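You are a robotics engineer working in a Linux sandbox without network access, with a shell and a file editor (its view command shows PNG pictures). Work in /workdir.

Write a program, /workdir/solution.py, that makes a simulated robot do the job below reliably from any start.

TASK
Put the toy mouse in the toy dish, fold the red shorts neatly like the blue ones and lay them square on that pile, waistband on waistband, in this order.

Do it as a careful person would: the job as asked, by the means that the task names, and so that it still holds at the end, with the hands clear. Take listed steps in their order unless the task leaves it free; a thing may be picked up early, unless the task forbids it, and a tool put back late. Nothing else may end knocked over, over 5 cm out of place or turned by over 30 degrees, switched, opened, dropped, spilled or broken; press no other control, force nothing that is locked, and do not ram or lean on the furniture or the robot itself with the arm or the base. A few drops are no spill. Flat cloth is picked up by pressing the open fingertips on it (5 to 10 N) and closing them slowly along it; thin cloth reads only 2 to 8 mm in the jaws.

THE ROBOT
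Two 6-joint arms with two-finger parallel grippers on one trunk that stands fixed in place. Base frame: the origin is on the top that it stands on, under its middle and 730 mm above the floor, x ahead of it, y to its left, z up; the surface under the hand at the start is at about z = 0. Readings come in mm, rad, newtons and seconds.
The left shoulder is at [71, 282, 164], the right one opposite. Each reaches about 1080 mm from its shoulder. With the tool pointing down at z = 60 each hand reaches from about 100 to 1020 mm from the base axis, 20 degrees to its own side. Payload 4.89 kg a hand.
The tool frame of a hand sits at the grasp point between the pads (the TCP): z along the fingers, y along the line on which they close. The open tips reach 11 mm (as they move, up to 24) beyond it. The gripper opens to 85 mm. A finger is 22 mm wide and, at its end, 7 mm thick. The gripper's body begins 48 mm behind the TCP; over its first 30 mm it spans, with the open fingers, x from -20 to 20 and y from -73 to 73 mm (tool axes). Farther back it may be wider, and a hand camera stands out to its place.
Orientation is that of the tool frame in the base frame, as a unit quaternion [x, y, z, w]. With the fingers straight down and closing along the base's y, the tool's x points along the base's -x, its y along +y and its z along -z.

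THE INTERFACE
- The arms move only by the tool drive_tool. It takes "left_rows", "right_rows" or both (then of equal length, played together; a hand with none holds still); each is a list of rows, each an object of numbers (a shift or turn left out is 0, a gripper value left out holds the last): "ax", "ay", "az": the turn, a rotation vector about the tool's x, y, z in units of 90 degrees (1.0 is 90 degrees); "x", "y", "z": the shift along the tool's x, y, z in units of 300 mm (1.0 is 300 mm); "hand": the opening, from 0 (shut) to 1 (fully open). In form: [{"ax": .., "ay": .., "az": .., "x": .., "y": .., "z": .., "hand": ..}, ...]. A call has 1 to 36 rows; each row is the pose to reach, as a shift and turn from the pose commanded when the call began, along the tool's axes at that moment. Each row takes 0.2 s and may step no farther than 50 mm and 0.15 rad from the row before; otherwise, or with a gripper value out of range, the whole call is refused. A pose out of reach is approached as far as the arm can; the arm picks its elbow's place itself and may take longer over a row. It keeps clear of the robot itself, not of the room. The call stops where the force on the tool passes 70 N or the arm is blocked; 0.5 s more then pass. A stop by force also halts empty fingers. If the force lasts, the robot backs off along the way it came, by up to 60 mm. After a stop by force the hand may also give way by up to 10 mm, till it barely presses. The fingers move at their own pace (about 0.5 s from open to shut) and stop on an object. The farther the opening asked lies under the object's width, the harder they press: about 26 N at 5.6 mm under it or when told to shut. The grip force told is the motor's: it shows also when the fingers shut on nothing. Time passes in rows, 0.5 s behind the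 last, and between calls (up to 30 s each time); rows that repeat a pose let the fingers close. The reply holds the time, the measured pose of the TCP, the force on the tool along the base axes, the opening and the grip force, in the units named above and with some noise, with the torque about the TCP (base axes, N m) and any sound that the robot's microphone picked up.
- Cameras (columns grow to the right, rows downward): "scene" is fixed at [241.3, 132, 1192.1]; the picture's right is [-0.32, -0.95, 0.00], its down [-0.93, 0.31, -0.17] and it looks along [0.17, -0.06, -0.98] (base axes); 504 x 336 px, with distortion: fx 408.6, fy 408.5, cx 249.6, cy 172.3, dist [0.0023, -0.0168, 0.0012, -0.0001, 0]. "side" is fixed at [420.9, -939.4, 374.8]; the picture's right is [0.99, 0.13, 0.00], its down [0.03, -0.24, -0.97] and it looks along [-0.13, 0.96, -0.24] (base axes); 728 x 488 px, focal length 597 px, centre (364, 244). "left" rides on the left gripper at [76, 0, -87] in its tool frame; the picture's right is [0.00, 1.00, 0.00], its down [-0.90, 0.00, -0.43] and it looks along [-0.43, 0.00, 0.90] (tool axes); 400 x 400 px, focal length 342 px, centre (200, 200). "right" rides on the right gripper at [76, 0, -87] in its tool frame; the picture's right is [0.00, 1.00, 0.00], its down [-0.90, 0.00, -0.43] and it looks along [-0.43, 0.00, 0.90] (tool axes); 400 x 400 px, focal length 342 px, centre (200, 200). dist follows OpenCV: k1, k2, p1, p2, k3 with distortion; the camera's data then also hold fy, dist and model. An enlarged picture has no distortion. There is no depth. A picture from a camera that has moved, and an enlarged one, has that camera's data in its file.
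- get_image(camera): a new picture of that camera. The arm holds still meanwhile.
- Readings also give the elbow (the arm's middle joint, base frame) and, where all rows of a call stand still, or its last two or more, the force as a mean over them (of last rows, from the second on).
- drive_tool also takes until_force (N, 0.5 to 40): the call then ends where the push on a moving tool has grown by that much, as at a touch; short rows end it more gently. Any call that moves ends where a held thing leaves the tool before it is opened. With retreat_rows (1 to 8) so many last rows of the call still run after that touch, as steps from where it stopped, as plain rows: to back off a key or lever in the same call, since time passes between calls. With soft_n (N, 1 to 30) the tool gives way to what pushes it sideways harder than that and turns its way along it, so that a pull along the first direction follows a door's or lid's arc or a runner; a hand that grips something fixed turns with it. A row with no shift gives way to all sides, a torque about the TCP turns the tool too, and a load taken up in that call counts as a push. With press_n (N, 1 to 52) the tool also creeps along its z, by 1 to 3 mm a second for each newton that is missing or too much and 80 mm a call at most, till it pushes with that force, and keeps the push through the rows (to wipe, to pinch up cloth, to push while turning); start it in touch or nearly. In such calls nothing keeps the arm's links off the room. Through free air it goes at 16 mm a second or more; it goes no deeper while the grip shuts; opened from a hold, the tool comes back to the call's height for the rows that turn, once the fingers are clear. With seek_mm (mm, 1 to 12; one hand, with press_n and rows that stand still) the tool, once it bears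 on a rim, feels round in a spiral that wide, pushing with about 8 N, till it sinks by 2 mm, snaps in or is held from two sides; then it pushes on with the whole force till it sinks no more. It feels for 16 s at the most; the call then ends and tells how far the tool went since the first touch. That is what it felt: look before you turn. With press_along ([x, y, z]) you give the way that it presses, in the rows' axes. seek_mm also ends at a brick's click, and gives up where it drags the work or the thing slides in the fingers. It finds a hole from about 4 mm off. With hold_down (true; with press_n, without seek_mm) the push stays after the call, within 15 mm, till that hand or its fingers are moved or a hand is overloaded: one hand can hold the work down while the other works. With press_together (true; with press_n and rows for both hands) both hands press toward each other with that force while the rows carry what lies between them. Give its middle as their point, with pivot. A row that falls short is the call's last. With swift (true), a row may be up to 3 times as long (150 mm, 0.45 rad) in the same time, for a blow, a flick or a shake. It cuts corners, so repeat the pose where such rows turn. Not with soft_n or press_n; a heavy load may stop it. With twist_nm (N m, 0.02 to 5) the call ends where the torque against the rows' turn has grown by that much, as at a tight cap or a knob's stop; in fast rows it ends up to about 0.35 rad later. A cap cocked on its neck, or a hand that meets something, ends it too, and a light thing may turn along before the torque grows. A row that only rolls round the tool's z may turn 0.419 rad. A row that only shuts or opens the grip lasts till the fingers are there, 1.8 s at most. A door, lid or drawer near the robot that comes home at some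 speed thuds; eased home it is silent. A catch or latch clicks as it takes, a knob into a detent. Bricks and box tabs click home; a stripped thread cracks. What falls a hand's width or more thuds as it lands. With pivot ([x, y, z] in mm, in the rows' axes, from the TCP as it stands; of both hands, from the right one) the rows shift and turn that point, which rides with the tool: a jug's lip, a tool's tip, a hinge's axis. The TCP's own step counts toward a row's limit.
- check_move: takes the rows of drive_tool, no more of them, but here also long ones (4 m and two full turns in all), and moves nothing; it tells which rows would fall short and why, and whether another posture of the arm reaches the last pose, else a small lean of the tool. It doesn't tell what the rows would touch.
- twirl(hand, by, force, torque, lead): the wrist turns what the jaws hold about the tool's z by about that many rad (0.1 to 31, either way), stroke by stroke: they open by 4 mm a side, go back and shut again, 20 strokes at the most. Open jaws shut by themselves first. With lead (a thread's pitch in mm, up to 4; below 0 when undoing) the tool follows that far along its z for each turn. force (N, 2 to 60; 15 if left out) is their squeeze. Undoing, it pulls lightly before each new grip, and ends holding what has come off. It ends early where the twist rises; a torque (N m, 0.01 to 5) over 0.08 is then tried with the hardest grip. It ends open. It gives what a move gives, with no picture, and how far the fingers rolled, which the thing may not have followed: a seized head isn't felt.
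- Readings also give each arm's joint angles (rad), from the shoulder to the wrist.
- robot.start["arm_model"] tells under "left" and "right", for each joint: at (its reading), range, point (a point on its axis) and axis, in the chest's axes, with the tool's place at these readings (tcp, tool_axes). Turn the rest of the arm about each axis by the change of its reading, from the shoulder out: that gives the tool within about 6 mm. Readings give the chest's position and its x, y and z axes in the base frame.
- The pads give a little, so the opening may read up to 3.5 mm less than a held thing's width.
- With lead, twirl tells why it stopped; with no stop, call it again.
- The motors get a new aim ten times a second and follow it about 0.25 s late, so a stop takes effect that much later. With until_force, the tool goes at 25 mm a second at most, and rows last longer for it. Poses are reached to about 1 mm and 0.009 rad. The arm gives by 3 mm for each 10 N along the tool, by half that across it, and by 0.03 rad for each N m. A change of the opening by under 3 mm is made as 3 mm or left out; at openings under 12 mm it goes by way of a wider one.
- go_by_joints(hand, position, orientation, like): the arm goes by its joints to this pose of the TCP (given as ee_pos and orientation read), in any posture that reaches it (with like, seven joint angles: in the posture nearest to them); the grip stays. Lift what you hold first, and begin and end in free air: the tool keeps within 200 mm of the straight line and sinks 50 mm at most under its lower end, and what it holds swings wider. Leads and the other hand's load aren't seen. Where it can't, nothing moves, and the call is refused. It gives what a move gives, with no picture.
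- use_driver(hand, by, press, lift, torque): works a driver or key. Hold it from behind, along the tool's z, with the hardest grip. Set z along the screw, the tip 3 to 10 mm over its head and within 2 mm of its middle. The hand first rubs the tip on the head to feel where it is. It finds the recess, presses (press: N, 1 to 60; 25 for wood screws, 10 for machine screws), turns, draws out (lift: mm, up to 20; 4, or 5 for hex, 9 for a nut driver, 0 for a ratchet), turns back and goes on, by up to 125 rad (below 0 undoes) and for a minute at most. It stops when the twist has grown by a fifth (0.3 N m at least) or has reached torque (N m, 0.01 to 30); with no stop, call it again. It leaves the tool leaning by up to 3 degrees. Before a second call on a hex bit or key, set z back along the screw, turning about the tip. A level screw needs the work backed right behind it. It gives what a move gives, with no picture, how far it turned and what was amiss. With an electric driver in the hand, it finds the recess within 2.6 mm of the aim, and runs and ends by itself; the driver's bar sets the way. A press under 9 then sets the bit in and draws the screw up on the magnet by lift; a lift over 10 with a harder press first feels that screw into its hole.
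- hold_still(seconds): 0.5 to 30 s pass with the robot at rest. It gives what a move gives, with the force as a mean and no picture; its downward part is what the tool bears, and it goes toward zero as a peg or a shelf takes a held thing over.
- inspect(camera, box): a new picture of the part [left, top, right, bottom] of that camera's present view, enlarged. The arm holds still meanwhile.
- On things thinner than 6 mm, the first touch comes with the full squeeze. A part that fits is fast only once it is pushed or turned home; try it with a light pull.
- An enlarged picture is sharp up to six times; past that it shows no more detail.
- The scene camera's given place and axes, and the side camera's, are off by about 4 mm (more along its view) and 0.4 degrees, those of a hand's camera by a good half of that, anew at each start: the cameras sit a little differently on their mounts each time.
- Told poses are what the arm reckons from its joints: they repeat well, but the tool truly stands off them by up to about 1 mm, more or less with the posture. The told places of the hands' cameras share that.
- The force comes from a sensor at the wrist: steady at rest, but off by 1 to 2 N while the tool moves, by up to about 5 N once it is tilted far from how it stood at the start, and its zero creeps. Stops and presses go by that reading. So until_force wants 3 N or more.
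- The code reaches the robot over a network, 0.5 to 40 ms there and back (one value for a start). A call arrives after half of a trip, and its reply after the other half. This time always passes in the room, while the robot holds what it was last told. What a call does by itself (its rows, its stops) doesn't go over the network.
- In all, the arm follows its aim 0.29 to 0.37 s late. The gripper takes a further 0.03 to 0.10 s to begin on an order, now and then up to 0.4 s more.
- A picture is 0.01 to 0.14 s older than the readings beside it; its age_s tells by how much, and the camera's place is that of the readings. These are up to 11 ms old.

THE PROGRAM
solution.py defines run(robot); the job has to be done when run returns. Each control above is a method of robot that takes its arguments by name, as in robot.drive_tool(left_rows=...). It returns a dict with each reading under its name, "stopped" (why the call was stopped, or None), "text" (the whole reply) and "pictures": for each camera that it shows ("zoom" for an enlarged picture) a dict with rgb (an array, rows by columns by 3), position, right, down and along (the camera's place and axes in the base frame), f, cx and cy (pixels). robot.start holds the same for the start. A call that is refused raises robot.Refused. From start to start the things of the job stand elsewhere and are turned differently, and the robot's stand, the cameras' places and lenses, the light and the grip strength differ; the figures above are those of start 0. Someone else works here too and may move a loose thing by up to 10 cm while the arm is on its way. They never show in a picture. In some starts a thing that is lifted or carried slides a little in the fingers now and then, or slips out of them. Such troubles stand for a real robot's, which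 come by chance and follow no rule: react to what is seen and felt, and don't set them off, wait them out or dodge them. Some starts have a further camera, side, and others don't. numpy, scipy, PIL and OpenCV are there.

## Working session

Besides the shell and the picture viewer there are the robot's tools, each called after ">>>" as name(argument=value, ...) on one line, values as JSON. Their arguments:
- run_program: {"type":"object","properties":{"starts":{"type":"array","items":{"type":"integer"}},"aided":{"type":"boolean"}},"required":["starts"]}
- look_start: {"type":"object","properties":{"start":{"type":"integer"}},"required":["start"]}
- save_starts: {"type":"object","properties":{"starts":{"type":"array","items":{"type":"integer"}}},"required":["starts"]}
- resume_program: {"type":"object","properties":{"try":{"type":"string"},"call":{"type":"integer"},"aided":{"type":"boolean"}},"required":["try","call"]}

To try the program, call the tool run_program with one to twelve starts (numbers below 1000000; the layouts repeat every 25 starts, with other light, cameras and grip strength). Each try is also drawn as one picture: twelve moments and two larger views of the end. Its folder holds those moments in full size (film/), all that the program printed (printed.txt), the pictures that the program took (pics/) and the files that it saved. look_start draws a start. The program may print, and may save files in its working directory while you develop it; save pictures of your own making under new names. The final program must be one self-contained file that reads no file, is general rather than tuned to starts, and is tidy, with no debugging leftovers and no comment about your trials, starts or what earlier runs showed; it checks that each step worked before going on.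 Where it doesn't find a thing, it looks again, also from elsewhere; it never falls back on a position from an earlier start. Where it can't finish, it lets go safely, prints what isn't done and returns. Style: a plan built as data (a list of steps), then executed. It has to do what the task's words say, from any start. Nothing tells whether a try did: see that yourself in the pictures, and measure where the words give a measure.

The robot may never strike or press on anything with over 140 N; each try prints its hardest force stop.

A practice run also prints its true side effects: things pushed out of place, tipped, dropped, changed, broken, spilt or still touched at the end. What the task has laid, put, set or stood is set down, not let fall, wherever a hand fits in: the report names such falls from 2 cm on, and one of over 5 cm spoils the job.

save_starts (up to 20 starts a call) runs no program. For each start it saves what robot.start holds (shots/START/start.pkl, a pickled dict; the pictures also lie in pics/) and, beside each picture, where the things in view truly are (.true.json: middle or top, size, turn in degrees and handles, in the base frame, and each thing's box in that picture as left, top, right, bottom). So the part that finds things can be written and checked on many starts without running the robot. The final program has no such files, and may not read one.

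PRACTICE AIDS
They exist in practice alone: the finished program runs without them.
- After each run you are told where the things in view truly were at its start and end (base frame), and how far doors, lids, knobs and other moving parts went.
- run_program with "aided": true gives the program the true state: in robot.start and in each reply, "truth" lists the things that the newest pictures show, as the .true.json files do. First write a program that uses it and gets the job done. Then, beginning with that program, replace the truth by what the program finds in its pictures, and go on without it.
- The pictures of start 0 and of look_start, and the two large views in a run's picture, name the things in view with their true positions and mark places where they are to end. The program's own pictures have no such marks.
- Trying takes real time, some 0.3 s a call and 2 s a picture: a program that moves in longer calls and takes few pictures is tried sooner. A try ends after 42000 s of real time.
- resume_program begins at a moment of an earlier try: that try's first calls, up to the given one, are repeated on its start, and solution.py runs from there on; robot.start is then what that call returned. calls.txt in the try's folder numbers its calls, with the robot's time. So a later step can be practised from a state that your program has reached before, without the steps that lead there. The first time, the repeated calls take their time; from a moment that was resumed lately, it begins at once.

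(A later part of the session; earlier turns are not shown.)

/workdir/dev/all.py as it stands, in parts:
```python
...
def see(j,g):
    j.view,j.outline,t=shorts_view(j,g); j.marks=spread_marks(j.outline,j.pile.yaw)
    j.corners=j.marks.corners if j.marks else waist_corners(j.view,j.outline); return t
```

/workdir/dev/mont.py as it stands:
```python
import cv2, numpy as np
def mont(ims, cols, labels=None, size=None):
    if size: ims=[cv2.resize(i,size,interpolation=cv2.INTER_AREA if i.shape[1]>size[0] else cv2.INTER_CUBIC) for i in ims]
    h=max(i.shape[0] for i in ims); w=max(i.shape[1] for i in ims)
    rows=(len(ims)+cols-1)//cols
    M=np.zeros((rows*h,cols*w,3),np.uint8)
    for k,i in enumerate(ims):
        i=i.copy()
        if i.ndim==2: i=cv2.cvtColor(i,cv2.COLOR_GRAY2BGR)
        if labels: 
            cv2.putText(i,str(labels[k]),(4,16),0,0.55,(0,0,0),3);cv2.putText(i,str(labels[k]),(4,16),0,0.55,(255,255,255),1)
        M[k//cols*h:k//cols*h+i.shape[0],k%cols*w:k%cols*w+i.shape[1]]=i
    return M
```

```bash
cd /workdir && cat src/[a-y]_*.py > solution.py && python3 -m pyflakes solution.py; ls runs | tail -8; cat dev/xl3.py dev/xl2.py dev/xl4.py dev/last.py; sed -n 1,200p runs/054_start96/log.txt | cut -c1-200 | head -80
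```

```text
053_start66
053_start68
053_start72
054_start55
054_start70
054_start71
054_start80
054_start96

# ---- traced real run
_real_run=run

# ---- experiment helpers
import time,pickle,sys
np.set_printoptions(precision=1, suppress=True, linewidth=200)
A=lambda *a: np.array(a,float)
T0=time.time(); D={}; LOG=open('log.txt','w')
def log(*a): print(*a,file=LOG,flush=True)
def truth(a,name): return [t for t in a.readings.get('truth',[]) if t['name']==name]
def red(a,F,out=print):
    t=truth(a,'red shorts')
    if t:
        t=t[0]; f=lambda p:np.r_[F.local(p[:2]),p[2]].round().astype(int).tolist()
        out('red: own',[f(p) for p in t['own_corners']],'neck',f(t['neck']),'top',t['top_z'],'open',t['lies_open'])
def variant(robot):
    p=robot.start.get('pictures') or {}
    return {'scene':1,'zoom':2,'side':3}.get(next(iter(p),None),0)
def keep(name,obj):
    for p in obj['pics']: p['png']=cv2.imencode('.webp',p.pop('rgb'),[cv2.IMWRITE_WEBP_QUALITY,101])[1]
    pickle.dump(obj,open(name+'.pkl','wb'))
def watch(j):
    "log every call, keep every picture"
    a=j.arms; note=a.note; D['pics']=[]; D['job']={}; n=[0]
    def noted(r):
        note(r); n[0]+=1; f=sys._getframe(1); names=[]
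        while f and f.f_code.co_name!='run': names.append(f.f_code.co_name); f=f.f_back
        names=[x for x in names if x not in('play','follow','move','<lambda>')]
        log(n[0],'t%.1f(%d)'%(a.readings['time_s'],time.time()-T0),'<'.join(names[:3]),(r.get('stopped') or '')[:60],*[f"| {h[0]} {a.measured(h).round().astype(int).tolist()} F{a.force(h)} o{a.opening(h)}" for h in HANDS])
        if 'short' in r.get('text',''): log('TEXT',r['text'][:300].replace('\n',' '))
        return r
    a.note=noted
    for name in('picture','enlarged'):
        def wrapped(*args,fn=getattr(j.eyes,name)):
            p=fn(*args); f=sys._getframe(1); names=[]
            while f and f.f_code.co_name!='run': names.append(f.f_code.co_name); f=f.f_back
            t=truth(a,'red shorts')
            D['pics'].append(dict({k:v for k,v in p.items() if k!='hidden'},hid=(np.packbits(p['hidden']),p['hidden'].shape),call=n[0],by=names,truth=t[0] if t else None))
            if j.pile: red(a,j.pile,log)
            return p
        setattr(j.eyes,name,wrapped)
def done(j):
    D.update(pile=j.pile and (j.pile.origin,j.pile.yaw),dish=j.dish,table=j.table); keep('data',D)
    print('real %d s'%(time.time()-T0))
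def run(robot):
    import traceback
    j=Job(robot); watch(j)
    try: body(j,j.arms)
    except Exception as t:
        log(traceback.format_exc()); print('FAILED',repr(t)[:150],[f.name for f in traceback.extract_tb(t.__traceback__)][2:])
    done(j)
def mouse(j):
    j.survey()
    for k in range(4):
        if j.mouse_is_in_dish(): break
        try: j.move_mouse()
        except Trouble as t: print('trouble',t)
ORIGINS=np.array([[569, 349], [509, 372], [419, 344], [515, 484], [204, 228], [212, 402], [528, 333], [537, 326], [391, 193], [257, 248], [340, 263], [536, 417], [521, 448], [498, 372], [466, 410], [430, 400], [388, 332], [505, 467], [258, 190], [411, 224], [481, 509], [311, 807], [320, 178], [414, 193], [339, 188]])
def layout(j): return int(np.argmin(length(ORIGINS-j.pile.origin)))
def report(j,tag):
    t=truth(j.arms,'red shorts')
    if t:
        t=t[0]; f=lambda p:'%d,%d'%tuple(j.pile.local(p[:2]))
        print(tag,'own',*[f(p) for p in t['own_corners']],'neck',f(t['neck']),'top %d open %.2f'%(t['top_z'],t['lies_open']))
def tell_release(j):
    rel=j.pincher.release; a=j.arms
    def release(h,*k,**kk): log('RELEASE',h,[a.opening(x) for x in HANDS],'span %.0f'%length(a.aim['left'][:2]-a.aim['right'][:2])); rel(h,*k,**kk)
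    j.pincher.release=release
def shot(j,tag,cam,target=None,half=120):
    p=j.eyes.picture(cam)
    if target is not None: p=j.eyes.enlarged(p,np.array(target[:2]),half)
    D['pics'][-1]['tag']=tag
def traced(j):
    out=[]
    def wrap_step(st):
        def act(job):
            out.append(st.act.__name__[:6]); log('STEP',st.act.__name__); st.act(job)
        return st._replace(act=act)
    PLAN[:]=[t._replace(steps=[wrap_step(s) for s in t.steps]) for t in PLAN]
    pinch=j.pincher.pinch
    def pinched(grips,posed):
        pinch(grips,posed); out.append('('+' '.join('%s%.1f'%(h[0],j.arms.opening(h)) for h in grips)+')')
    j.pincher.pinch=pinched
    carry=j.pincher.carry
    def carried(path,first,last,held,**k):
        try: carry(path,first,last,held,**k)
        finally:
            if len(held)==2: out.append('[%.1f %.1f]'%tuple(j.arms.opening(h) for h in held))
    j.pincher.carry=carried
    return out
def finish(j,out):
    print(*out)
    if j.outline is not None:
        o=j.pile.local(j.outline); print('L%d r %d..%d w %d..%d t%d'%(layout(j),o[:,0].min(),o[:,0].max(),o[:,1].min(),o[:,1].max(),j.arms.readings['time_s']))
def body(j,a):
    global Job
    out=traced(j); tell_release(j); keepjob=Job
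    Job_=Job
    class Job(Job_):
        def __new__(c,robot): return j
    try: _real_run(a.robot)
    finally: finish(j,out)
# last.py cols RUN_START.. : the last look of each of these tries
exec(open('/workdir/dev/all.py').read())
cols=int(sys.argv[1]); px=int(os.environ.get('PX',min(360,1800//cols))); ims=[];lab=[]
for a in sys.argv[2:]:
    for f in sorted(glob.glob('/workdir/runs/%03d_start%s'%(int(a.split(':')[0]),a.split(':')[1] if ':' in a else '*'))):
        run,s=map(int,f.split('/')[-1].split('_start')); d=load(run,s); j=Job.__new__(Job); j.pile=Frame(*d['pile']); G=[]
        for p in d['pics']:
            if 'look_at_shorts' not in p['by']: continue
            if 'judge' not in p['by']: G.append([p])
            elif p['f']>400: G[-1].insert(0,p)
            else: G[-1].append(p)
        for n,g in list(enumerate(G))[int(os.environ.get('FROM',-1)):]:
            t=see(j,g); o=j.pile.local(j.outline); o=np.vstack([o,[(0,0),(317,278)]]) if (depth_in([(0,0),(317,0),(317,278),(0,278)],o)>50).any() else o
            c=(o.min(0)+o.max(0))/2; half=np.ptp(o,axis=0).max()/2+15
            v=TopView(g,Frame(j.pile.world(c),j.pile.yaw-90),half,j.relief,2*half/px); im=img(v); im[~v.seen]//=2
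            draw(im,v,j.pile.world([(0,0),(317,0),(317,278),(0,278)]),(255,255,255))
            for q in j.corners: draw(im,v,[q.point+25*q.inward,q.point,q.point+50*q.edge],(0,255,255),False)
            if t:
                for q in t['own_corners']: mark(im,v,q[:2],r=3)
                mark(im,v,t['neck'][:2],(255,255,0),3)
            ims.append(im); lab.append(f"{run}/{s}:{n}")
save(ims,cols,lab,(px,px))
if os.environ.get('TAGS'):
    ims=ims[-1:];lab=lab[-1:]
    for p in d['pics']:
        if 'tag' in p: ims.append(p['rgb'][::-1,:,::-1][:,:]); lab.append(p['tag'])
    save(ims,cols,lab,(px,px))
1 t0.0(0) picture<wrapped<overview  | l [471, 533, 340, 90, 0, 0] F[0. 0. 0.] o85.0 | r [388, 23, 304, 90, 0, 0] F[0. 0. 0.] o85.0
2 t2.7(5) travel<look<seek  | l [432, 635, 361, 135, 0, 0] F[0.5 0.  0.2] o85.0 | r [523, 124, 347, 70, -24, 9] F[0.4 0.8 0.6] o85.0
3 t3.6(6) grip<look<seek  | l [432, 635, 361, 135, 0, 0] F[0.2 0.2 0.1] o85.0 | r [523, 123, 347, 70, -24, 9] F[0.6 0.9 1. ] o85.0
4 t3.6(7) picture<wrapped<look  | l [432, 635, 361, 135, 0, 0] F[0.2 0.2 0.1] o85.0 | r [523, 123, 347, 70, -24, 9] F[0.6 0.9 1. ] o85.0
5 t7.7(15) travel<look<seek  | l [445, 924, 428, -150, 13, -22] F[-0.8  1.  -0.9] o85.0 | r [432, -635, 360, 45, 0, 0] F[ 1.2  0.2 -0.3] o85.0
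6 t8.6(17) grip<look<seek  | l [445, 924, 428, -150, 13, -22] F[-0.9  1.5 -0.8] o85.0 | r [432, -635, 360, 45, 0, 0] F[ 1.   0.7 -0.2] o85.0
7 t8.6(17) picture<wrapped<look  | l [445, 924, 428, -150, 13, -22] F[-0.9  1.5 -0.8] o85.0 | r [432, -635, 360, 45, 0, 0] F[ 1.   0.7 -0.2] o85.0
8 t11.3(23) travel<look<seek  | l [490, 977, 347, -150, 12, -22] F[-1.2  0.6 -0.2] o85.0 | r [432, -635, 360, 45, 0, 0] F[ 0.9  0.5 -0.1] o85.0
9 t12.2(24) grip<look<seek  | l [490, 977, 347, -150, 12, -22] F[-1.   0.6 -0.6] o85.0 | r [432, -635, 360, 45, 0, 0] F[ 0.7  0.6 -0.2] o85.0
10 t12.2(24) picture<wrapped<look  | l [490, 977, 347, -150, 12, -22] F[-1.   0.6 -0.6] o85.0 | r [432, -635, 360, 45, 0, 0] F[ 0.7  0.6 -0.2] o85.0
red: own [[93, -267, 1], [80, -139, 1], [-23, -143, 5], [-46, -291, 2]] neck [25, -183, 1] top 115.0 open 0.18
STEP move_mouse
11 t16.0(31) travel<hover<move_mouse  | l [504, 950, 143, -143, 0, 0] F[ 0.1  1.2 -0.5] o58.5 | r [432, -635, 360, 45, 0, 0] F[ 0.8  0.2 -0.1] o85.0
12 t17.1(33) move_mouse<act<carry_out  | l [504, 950, 80, -143, 0, 0] F[-0.1 -0.1  0.3] o58.5 | r [432, -635, 360, 45, 0, 0] F[0.8 0.5 0. ] o85.0
13 t17.1(33) picture<wrapped<move_mouse  | l [504, 950, 80, -143, 0, 0] F[-0.1 -0.1  0.3] o58.5 | r [432, -635, 360, 45, 0, 0] F[0.8 0.5 0. ] o85.0
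red: own [[93, -267, 1], [80, -139, 1], [-23, -143, 5], [-46, -291, 2]] neck [25, -183, 1] top 115.0 open 0.18
14 t18.1(35) move_mouse<act<carry_out  | l [504, 950, 58, -143, 0, 0] F[-0.1  0.5  0.4] o58.5 | r [432, -635, 360, 45, 0, 0] F[ 0.7  0.2 -0.1] o85.0
15 t19.8(38) move_mouse<act<carry_out  | l [504, 950, 32, -143, 0, 0] F[-0.3  0.6  0.1] o58.5 | r [432, -635, 360, 45, 0, 0] F[ 0.8  0.3 -0.2] o85.0
16 t20.9(41) grip<move_mouse<act  | l [504, 950, 33, -143, 0, 0] F[0.  0.1 0. ] o21.1 | r [432, -635, 360, 45, 0, 0] F[ 0.9  0.1 -0.2] o85.0
17 t22.1(43) move_mouse<act<carry_out  | l [503, 950, 103, -143, 0, 0] F[-0.2  0.5 -0.5] o21.1 | r [432, -635, 360, 45, 0, 0] F[ 0.8  0.2 -0.2] o85.0
18 t30.1(60) travel<hover<move_mouse  | l [515, 227, 191, 45, 0, 0] F[ 0.1  1.  -0.5] o21.1 | r [403, -618, 361, 45, 0, 0] F[-0.2 -0.5  0.4] o85.0
19 t31.7(63) travel<hover<move_mouse  | l [510, 167, 115, 29, 0, 0] F[-0.6  0.4  0.6] o21.1 | r [432, -635, 360, 45, 0, 0] F[-0.3 -0.2  1.1] o85.0
20 t31.7(63) picture<wrapped<over_dish  | l [510, 167, 115, 29, 0, 0] F[-0.6  0.4  0.6] o21.1 | r [432, -635, 360, 45, 0, 0] F[-0.3 -0.2  1.1] o85.0
red: own [[93, -267, 1], [80, -139, 1], [-23, -143, 5], [-46, -291, 2]] neck [25, -183, 1] top 115.0 open 0.18
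21 t32.9(65) move_mouse<act<carry_out  | l [511, 167, 41, 29, 0, 0] F[-0.7  0.5  0.2] o21.1 | r [432, -635, 360, 45, 0, 0] F[-0.2 -0.4  0.9] o85.0
22 t35.4(71) move_mouse<act<carry_out stopped in row 8 (left hand): the force on the tool changed  | l [510, 167, 5, 29, 0, 0] F[-0.2  0.2  0.7] o21.1 | r [432, -635, 360, 45, 0, 0] F[-0.2 -0.5  0.9] 
23 t36.5(73) grip<move_mouse<act  | l [510, 167, 5, 29, 0, 0] F[-0.9  0.3  0.7] o46.0 | r [432, -635, 360, 45, 0, 0] F[-0.4 -0.3  1. ] o85.0
24 t38.0(74) move_mouse<act<carry_out  | l [510, 167, 96, 29, 0, 0] F[-0.3  0.5 -0.6] o46.0 | r [432, -635, 360, 45, 0, 0] F[-0.3 -0.1  0.8] o85.0
25 t40.5(79) travel<look<seek  | l [514, 147, 348, 10, -4, 25] F[ 0.8 -0.2 -0.6] o85.0 | r [432, -635, 360, 45, 0, 0] F[-0.3 -0.3  1. ] o85.0
26 t41.4(81) grip<look<seek  | l [514, 147, 348, 10, -4, 25] F[ 0.4 -0.2 -0.6] o85.0 | r [432, -635, 360, 45, 0, 0] F[-0.2 -0.4  1. ] o85.0
27 t41.4(81) picture<wrapped<look  | l [514, 147, 348, 10, -4, 25] F[ 0.4 -0.2 -0.6] o85.0 | r [432, -635, 360, 45, 0, 0] F[-0.2 -0.4  1. ] o85.0
red: own [[93, -267, 1], [80, -139, 1], [-23, -143, 5], [-46, -291, 2]] neck [25, -183, 1] top 115.0 open 0.18
28 t44.1(83) travel<look<seek  | l [515, 148, 348, 10, -4, 25] F[ 1.1 -0.1  0. ] o85.0 | r [432, -635, 360, 45, 0, 0] F[ 0.  -0.1  1.1] o85.0
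29 t45.0(85) grip<look<seek  | l [515, 148, 347, 10, -4, 25] F[ 0.9 -0.1  0.1] o85.0 | r [432, -635, 360, 45, 0, 0] F[ 0.3 -0.3  0.8] o85.0
30 t45.0(85) picture<wrapped<look  | l [515, 148, 347, 10, -4, 25] F[ 0.9 -0.1  0.1] o85.0 | r [432, -635, 360, 45, 0, 0] F[ 0.3 -0.3  0.8] o85.0
red: own [[93, -267, 1], [80, -139, 1], [-23, -143, 5], [-46, -291, 2]] neck [25, -183, 1] top 115.0 open 0.18
31 t48.7(91) travel<look<seek  | l [362, 595, 566, 70, -24, 9] F[ 0.1  0.  -0.1] o85.0 | r [432, -635, 360, 45, 0, 0] F[ 0.6 -0.4  0.8] o85.0
32 t49.6(93) grip<look<seek  | l [362, 595, 567, 70, -24, 9] F[ 0.   0.2 -0.6] o85.0 | r [432, -635, 360, 45, 0, 0] F[ 0.2 -0.6  0.8] o85.0
33 t49.6(93) picture<wrapped<look  | l [362, 595, 567, 70, -24, 9] F[ 0.   0.2 -0.6] o85.0 | r [432, -635, 360, 45, 0, 0] F[ 0.2 -0.6  0.8] o85.0
red: own [[93, -267, 1], [80, -139, 1], [-23, -143, 5], [-46, -291, 2]] neck [25, -183, 1] top 115.0 open 0.18
34 t49.6(94) enlarged<wrapped<judge  | l [362, 595, 567, 70, -24, 9] F[ 0.   0.2 -0.6] o85.0 | r [432, -635, 360, 45, 0, 0] F[ 0.2 -0.6  0.8] o85.0
red: own [[93, -267, 1], [80, -139, 1], [-23, -143, 5], [-46, -291, 2]] neck [25, -183, 1] top 115.0 open 0.18
STEP open_up
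35 t52.7(97) travel<take<draw  | l [389, 670, 110, -11, 0, 0] F[0.1 0.5 0. ] o42.5 | r [433, -635, 360, 45, 0, 0] F[ 0.6 -0.4  1.3] o85.0
36 t54.2(103) approach<take<draw  | l [389, 671, 2, -11, 0, 0] F[-0.9  0.2  2.3] o42.5 | r [432, -635, 360, 45, 0, 0] F[ 0.7 -0.1  1. ] o85.0
37 t54.2(104) picture<wrapped<glance  | l [389, 671, 2, -11, 0, 0] F[-0.9  0.2  2.3] o42.5 | r [432, -635, 360, 45, 0, 0] F[ 0.7 -0.1  1. ] o85.0
red: own [[93, -267, 1], [80, -139, 1], [-23, -142, 5], [-46, -291, 2]] neck [25, -183, 1] top 116.0 open 0.18
38 t55.3(117) pinch<pinched<take  | l [389, 671, 1, -11, 0, 0] F[-0.4  1.2  5.3] o42.5 | r [432, -635, 360, 45, 0, 0] F[ 0.6 -0.4  1.2] o85.0
39 t56.8(136) pinch<pinched<take  | l [390, 671, 4, -11, 0, 0] F[1.  1.  5.2] o16.0 | r [432, -635, 360, 45, 0, 0] F[ 0.5 -0.4  1.3] o85.0
40 t59.0(165) pinch<pinched<take  | l [390, 670, 26, -11, 0, 0] F[ 0.2  0.3 -1.6] o4.3 | r [433, -635, 360, 45, 0, 0] F[ 0.7 -0.2  1.4] o85.0
41 t61.6(204) carry<carried<draw  | l [569, 592, 22, -11, 0, 0] F[-0.9  0.5  0. ] o4.3 | r [432, -635, 360, 45, 0, 0] F[ 0.1 -0.2  0.9] o85.0
RELEASE ['left'] [4.3, 85.0] span 1235
42 t62.7(218) grip<release<release  | l [568, 593, 22, -11, 0, 0] F[-0.4  0.3  0.1] o32.4 | r [433, -635, 360, 45, 0, 0] F[0.3 0.  1. ] o85.0
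43 t64.0(231) release<release<draw  | l [569, 593, 91, -11, 0, 0] F[ 0.4  1.  -1.2] o32.4 | r [433, -635, 360, 45, 0, 0] F[ 0.4 -0.1  1.2] o85.0
44 t66.8(236) travel<look<seek  | l [364, 540, 565, -10, 4, 25] F[ 0.8  0.6 -0.6] o85.0 | r [432, -635, 360, 45, 0, 0] F[0.2 0.  1.1] o85.0
45 t67.7(238) grip<look<seek  | l [364, 539, 565, -10, 4, 25] F[ 0.8  0.5 -0.4] o85.0 | r [433, -635, 360, 45, 0, 0] F[0.3 0.1 1.5] o85.0
46 t67.7(238) picture<wrapped<look  | l [364, 539, 565, -10, 4, 25] F[ 0.8  0.5 -0.4] o85.0 | r [433, -635, 360, 45, 0, 0] F[0.3 0.1 1.5] o85.0
red: own [[93, -267, 1], [253, -225, 4], [-24, -142, 5], [-45, -291, 2]] neck [28, -182, 2] top 98.0 open 0.22
47 t67.7(238) enlarged<wrapped<judge  | l [364, 539, 565, -10, 4, 25] F[ 0.8  0.5 -0.4] o85.0 | r [433, -635, 360, 45, 0, 0] F[0.3 0.1 1.5] o85.0
red: own [[93, -267, 1], [253, -225, 4], [-24, -142, 5], [-45, -291, 2]] neck [28, -182, 2] top 98.0 open 0.22
STEP spread
48 t95.2(302) travel<look<look_for_room  | l [433, 635, 357, 135, 0, 0] F[ 0.   0.7 -0.3] o85.0 | r [542, -171, 566, 10, -5, 25] F[ 0.4 -0.1  0.5] o85.0
49 t96.1(304) grip<look<look_for_room  | l [433, 635, 358, 135, 0, 0] F[-0.2  0.6 -0.2] o85.0 | r [542, -171, 566, 10, -5, 25] F[0.2 0.  0.3] o85.0
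50 t96.1(304) picture<wrapped<look  | l [433, 635, 358, 135, 0, 0] F[-0.2  0.6 -0.2] o85.0 | r [542, -171, 566, 10, -5, 25] F[0.2 0.  0.3] o85.0
red: own [[93, -267, 1], [253, -225, 4], [-24, -142, 5], [-45, -291, 2]] neck [28, -182, 2] top 98.0 open 0.22
51 t106.0(323) travel<take<lay_out  | l [299, 640, 108, 92, -8, 2] F[-0.9  0.3  0.1] o42.1 | r [282, 504, 108, -150, -22, 22] F[-0.2  0.7  1. ] o42.5
52 t107.5(345) approach<take<lay_out  | l [299, 640, 2, 92, -2, 0] F[-1.8 -0.7  6.9] o42.5 | r [282, 505, 9, -150, -20, 26] F[0.3 1.4 3.7] o42.5
53 t107.5(346) picture<wrapped<glance  | l [299, 640, 2, 92, -2, 0] F[-1.8 -0.7  6.9] o42.5 | r [282, 505, 9, -150, -20, 26] F[0.3 1.4 3.7] o42.5
red: own [[93, -267, 1], [253, -225, 4], [-26, -141, 1], [-45, -290, 3]] neck [28, -180, 2] top 91.0 open 0.22
54 t107.5(347) picture<wrapped<glance  | l [299, 640, 2, 92, -2, 0] F[-1.8 -0.7  6.9] o42.5 | r [282, 505, 9, -150, -20, 26] F[0.3 1.4 3.7] o42.5
red: own [[93, -267, 1], [253, -225, 4], [-26, -141, 1], [-45, -290, 3]] neck [28, -180, 2] top 91.0 open 0.22
55 t108.8(370) pinch<pinched<take  | l [299, 640, 2, 92, -2, 0] F[-2.2 -0.3  7.1] o42.5 | r [282, 505, 9, -150, -20, 27] F[1.  0.2 6.2] o42.9
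56 t110.6(406) pinch<pinched<take  | l [299, 640, 3, 92, -2, 0] F[ 0.4 -0.9  7.4] o15.6 | r [282, 506, 10, -150, -20, 27] F[2.1 2.2 8.8] o15.6
57 t112.8(440) pinch<pinched<take  | l [299, 639, 27, 92, -2, 0] F[-0.7 -0.1 -1.2] o4.3 | r [281, 505, 31, -150, -20, 26] F[0.5 0.7 0.4] o2.7
58 t118.8(517) hang_and_lay<lay_out<spread  | l [267, 514, 537, 168, -2, 0] F[-0.4  0.8 -2.2] o4.3 | r [230, 344, 537, 168, -14, 30] F[ 0.   0.6 -0.3] o2.7
59 t121.8(553) widen<tauten<hang_and_lay  | l [278, 573, 538, 168, 0, 9] F[-0.2 -1.7 -1.4] o4.3 | r [217, 285, 538, 168, -16, 28] F[ 0.5  3.2 -0.2] o2.7
60 t122.7(563) widen<tauten<hang_and_lay  | l [280, 575, 538, 168, 0, 9] F[-0.3 -3.2 -1. ] o4.3 | r [218, 282, 537, 168, -15, 26] F[ 1.3  4.7 -0.2] o2.7
61 t130.8(666) hang_and_lay<lay_out<spread  | l [579, -66, 56, 153, 0, 0] F[-3.  -2.5 -0.5] o4.3 | r [442, -333, 61, 153, -1, 1] F[1.5 3.4 0.7] o2.7
62 t131.8(684) hang_and_lay<lay_out<spread  | l [627, -90, 16, 153, 0, 0] F[-3.6 -3.   0.6] o4.3 | r [490, -358, 19, 153, -1, 0] F[1.2 4.3 0.3] o2.7
RELEASE ('left', 'right') [4.3, 2.7] span 299
python3.13: No module named pyflakes
```

>>> run_program(starts=[103])

```text
start 103: the program ran to its end; ended at 235 s after 143 calls; force stops 0; side effects: none; picture: runs/055_start103/film.png
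truly, at the start (base frame, mm): toy mouse middle [753.0, 433.0, 45.0], turned 77.0 degrees; toy dish top [334.0, -218.0, 4.0], turned 53.0 degrees; red shorts middle [375.0, 217.0, 34.0], its own corners (two of the hem, then the upper outer ends) [[393.0, 174.0, 1.0], [493.0, 257.0, 1.0], [431.0, 341.0, 5.0], [296.0, 276.0, 2.0]], the middle of its top edge [424.0, 277.0, 1.0], 18% lying open; toy dish middle [334.0, -218.0, 15.0], turned 53.0 degrees; folded blue shorts middle [725.0, 463.0, 24.0], turned -47.0 degrees
truly, at the end (base frame, mm): toy mouse middle [337.0, -218.0, 17.0], turned -127.0 degrees; toy dish top [334.0, -218.0, 4.0], turned 53.0 degrees; red shorts middle [701.0, 462.0, 43.0], its own corners (two of the hem, then the upper outer ends) [[860.0, 406.0, 34.0], [869.0, 395.0, 42.0], [834.0, 514.0, 42.0], [802.0, 535.0, 57.0]], the middle of its top edge [712.0, 652.0, 45.0], 30% lying open
```

View /workdir/runs/055_start103/film.png

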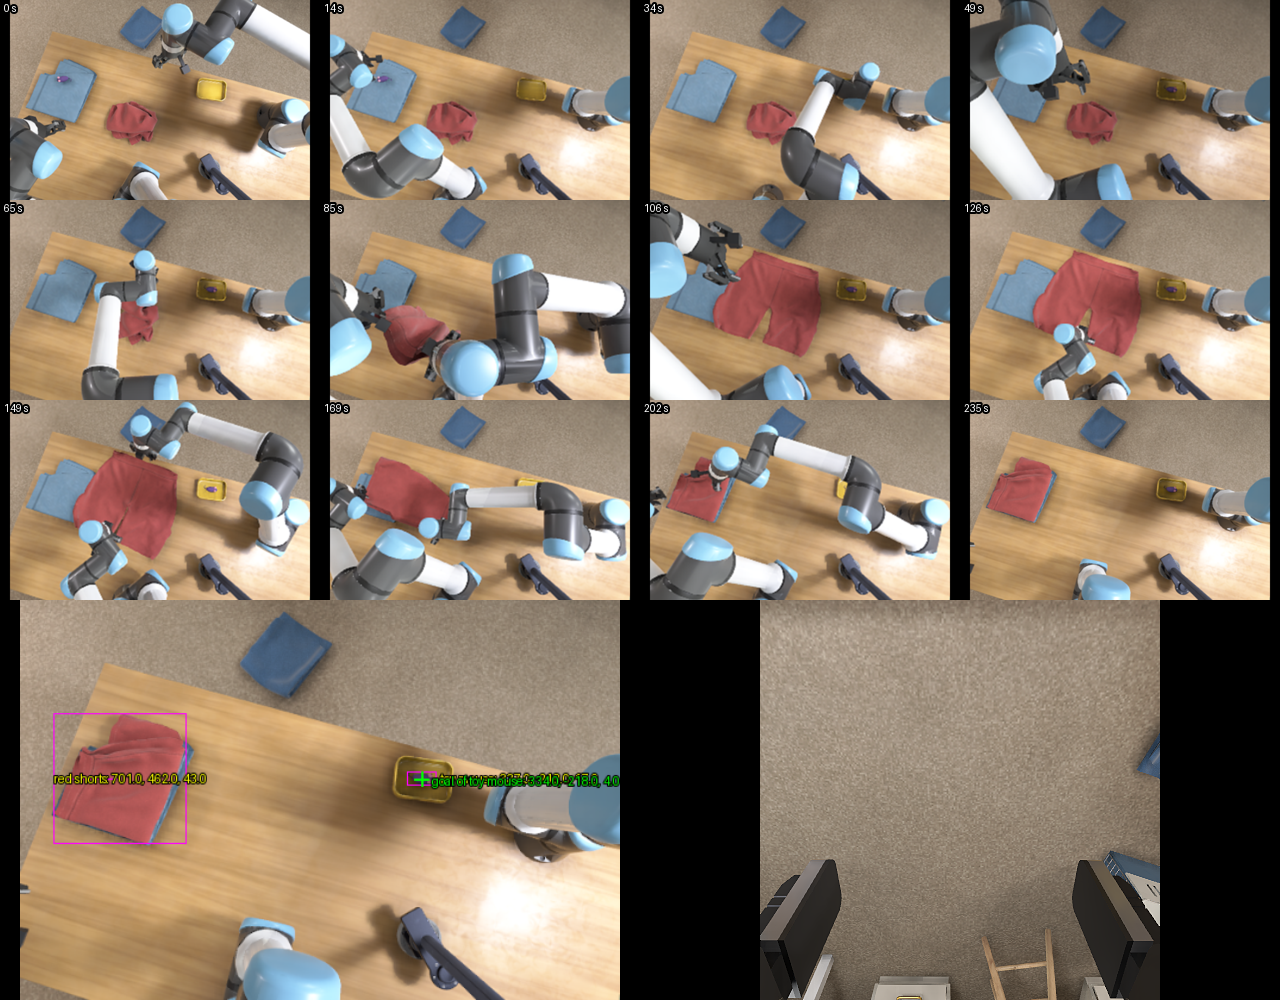

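```bash
cd /workdir && cp -r src bak/src_055 && cat runs/054_start96/printed.txt | cut -c1-600; cat runs/054_start71/printed.txt | cut -c1-400; FROM=0 python3 dev/last.py 5 54:96 ; cat dev/all.py
```

```text
Could not bring both waist corners into view: no clear way for the arms.
Could not turn the waist over onto the legs: a move ended short (stopped in row 3 (left hand): the held thing left the tool; the commanded pose is now the measured one).
Could not bring both waist corners into view: the arms cannot make that move with the shorts.
Could not bring both waist corners into view: the arms cannot make that move with the shorts.
Could not bring both waist corners into view: the arms cannot make that move with the shorts.
Could not bring both waist corners into view: the arms cannot make that move with the shorts.
Could not bring both waist corners into view: the arms cannot make that move with the shorts.
Could not bring both waist corners into view: the arms cannot make that move with the shorts.
Could not bring both waist corners into view: the arms cannot make that move with the shorts.
Could not bring both waist corners into view: the arms cannot make that move with the shorts.
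Could not bring both waist corners into view: the arms cannot make that move with the shorts.
Could not bring both waist corners into view: the arms cannot make that move with the shorts.
Could not bring both waist corners into view: the arms cannot make that move with the shorts.
Could not bring both waist corners into view: the arms cannot make that move with the shorts.
Stopped: it did not work to bring both waist corners into view.
Not done: fold the red shorts onto the pile.
Not done: make sure that the mouse is still in the dish.
move_m open_u (l4.3) spread (l4.3 r2.7) close_ (l3.5) drape (l4.7 r2.7) (r3.1) (r3.1) draw_l (l5.9) open_u (l3.1 r2.0) turn_w (l2.3) open_u open_u open_u open_u open_u open_u open_u open_u open_u open_u open_u open_u
L21 r 8..309 w -16..256 t1215
real 5280 s
Could not spread the shorts by their waistband: a move ended short (stopped in row 1 (left hand): the held thing left the tool; the commanded pose is now the measured one).
Could not bring both waist corners into view: the arms cannot make that move with the shorts.
Could not bring both waist corners into view: the arms cannot make that move with the shorts.
Could not bring both waist corners into view: the arms cannot make that move with the shorts.
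Could not bring both waist corners into view: the arms cannot make that move with the shorts.
Could not bring both waist corners into view: the arms cannot make that move with the shorts.
Could not bring both waist corners into view: the arms cannot make that move with the shorts.
Could not bring both waist corners into view: the arms cannot make that move with the shorts.
Could not bring both waist corners into view: the arms cannot make that move with the shorts.
Could not bring both waist corners into view: the arms cannot make that move with the shorts.
Could not bring both waist corners into view: the arms cannot make that move with the shorts.
Could not bring both waist corners into view: the arms cannot make that move with the shorts.
Could not bring both waist corners into view: the arms cannot make that move with the shorts.
Could not bring both waist corners into view: the arms cannot make that move with the shorts.
Stopped: it did not work to bring both waist corners into view.
Not done: fold the red shorts onto the pile.
Not done: make sure that the mouse is still in the dish.
move_m open_u (l2.4) spread (l4.8 r2.9) open_u open_u open_u open_u open_u open_u open_u open_u open_u open_u open_u open_u open_u
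L21 r -193..60 w -563..-236 t533
real 1597 s
import sys,glob,pickle,json,os
sys.path.insert(0,'/workdir/dev')
from mont import *
from geo import loadpic
from lay2 import L
from fake import Fake
exec(''.join(open(f).read() for f in sorted(glob.glob('/workdir/src/[a-y]_*.py'))))
np.set_printoptions(precision=1, suppress=True, linewidth=160)
def img(v): return (v.rgb[...,::-1]*255).astype(np.uint8).copy()
def draw(im,v,P,c=(0,255,0),closed=True,t=1): cv2.polylines(im,[np.round(v.pixels(P)*8).astype(np.int32)],closed,c,t,cv2.LINE_AA,3)
def mark(im,v,p,c=(0,255,0),r=4): cv2.circle(im,tuple(np.round(v.pixels(p)).astype(int).tolist()),r,c,1,cv2.LINE_AA)
def save(ims,cols,labels=None,size=None,name='a'): cv2.imwrite(f'/workdir/v/{name}.png',mont([i[::-1].copy() for i in ims],cols,labels,size))
def PF(s): return Frame(L[s]['o'],L[s]['yaw'])
def load(run,s):
    d=pickle.load(open(f'/workdir/runs/{run:03d}_start{s}/data.pkl','rb'))
    for p in d['pics']:
        if 'png' in p: p['rgb']=cv2.imdecode(p['png'],1); b,sh=p['hid']; p['hidden']=np.unpackbits(b)[:sh[0]*sh[1]].reshape(sh)
    return d
def CF(s):
    "the heap's corner frame in a layout"
    a=np.array([(110,-107),(212,-25),(150,60),(15,-4)],float); b=L[s]['own'][:,:2]
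    m=(a-a.mean(0)).T@(b-b.mean(0)); yaw=bearing((m[0,0]+m[1,1],m[0,1]-m[1,0]))
    return Frame(b.mean(0)-Frame((0,0),yaw).world(a.mean(0)),yaw)
def stub(s):
    j=Job(Fake(s)); l=L[s]; j.arms.travel({h:Arms.rest(h) for h in HANDS})
    fs=[f for f in sorted(glob.glob(f'/workdir/runs/*_start{s}/data.pkl'))[::-1] if int(f.split('/')[3][:3])>=24]
    if fs: j.table=pickle.load(open(fs[0],'rb'))['table']
    j.pile=PF(s); j.dish=Frame(l['dish'],l['dyaw']).world([(-75,-55),(75,-55),(75,55),(-75,55)])
    return j
def views(run,s):
    d=load(run,s); j=Job.__new__(Job); j.pile=Frame(*d['pile']); j.dish=d['dish']; j.table=d['table']; groups=[]
    for p in d['pics']:
        if 'look_at_shorts' not in p['by']: continue
        if 'judge' not in p['by']: groups.append([p])
        elif p['f']>400: groups[-1].insert(0,p)
        else: groups[-1].append(p)
    return j,groups
def starts(run): return sorted(int(f.split('start')[1]) for f in glob.glob(f'/workdir/runs/{run:03d}_start*'))
def shorts_view(j,g):
    t=[p['truth'] for p in g if p['truth']]; t=t[0] if t else None
    v=TopView(g,Frame(j.pile.world((150,-450)),0),1000,j.relief,4); o=v.patches(v.red(),0)[0]; c=middle(hull(o))
    v=TopView(g,Frame(c,0),length(o-c).max()+105,j.relief,1.0)
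    return v,smooth(v.patches(v.red(),0)[0],2.0),t
STEPS=('uncover','open_up','spread_by','spread','close_legs','drape','draw_legs_up','turn_waist','square_up','let_go')
def groups(run,s):
    "job, and a list of [step before, pictures of the look, pictures in the next step]"
    d=load(run,s); j=Job.__new__(Job); j.pile=Frame(*d['pile']); j.dish=d['dish']; j.table=d['table']; G=[]; step='heap'; fresh=True
    for p in d['pics']:
        if 'look_at_shorts' not in p['by']:
            k=[k for k in STEPS if k in p['by']]
            if k and G: step=k[0]; fresh=True; G[-1][2].append(p)
        elif 'judge' not in p['by']:
            if fresh: G.append([step,[p],[]])
            else: G[-1][1]=[p]
            fresh=False
        elif p['f']>400: G[-1][1].insert(0,p)
        else: G[-1][1].append(p)
    return j,G
def see(j,g):
    j.view,j.outline,t=shorts_view(j,g); j.marks=spread_marks(j.outline,j.pile.yaw)
    j.corners=j.marks.corners if j.marks else waist_corners(j.view,j.outline); return tTraceback (most recent call last):
  File "/workdir/dev/last.py", line 13, in <module>
    t=see(j,g); o=j.pile.local(j.outline); o=np.vstack([o,[(0,0),(317,278)]]) if (depth_in([(0,0),(317,0),(317,278),(0,278)],o)>50).any() else o
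  File "<string>", line 60, in see
  File "<string>", line 41, in shorts_view
IndexError: list index out of range
```

```bash
cd /workdir && python3 - <<'E'
import re
s=open('dev/last.py').read()
s=s.replace("for n,g in list(enumerate(G))[int(os.environ.get('FROM',-1)):]:\n            t=see(j,g); o=","for n,g in list(enumerate(G))[int(os.environ.get('FROM',-1)):int(os.environ.get('TO',999))]:\n            try: t=see(j,g)\n            except IndexError: continue\n            o=")
open('dev/last.py','w').write(s)
E
FROM=0 TO=14 python3 dev/last.py 5 54:96
```

```text
(no output)
```

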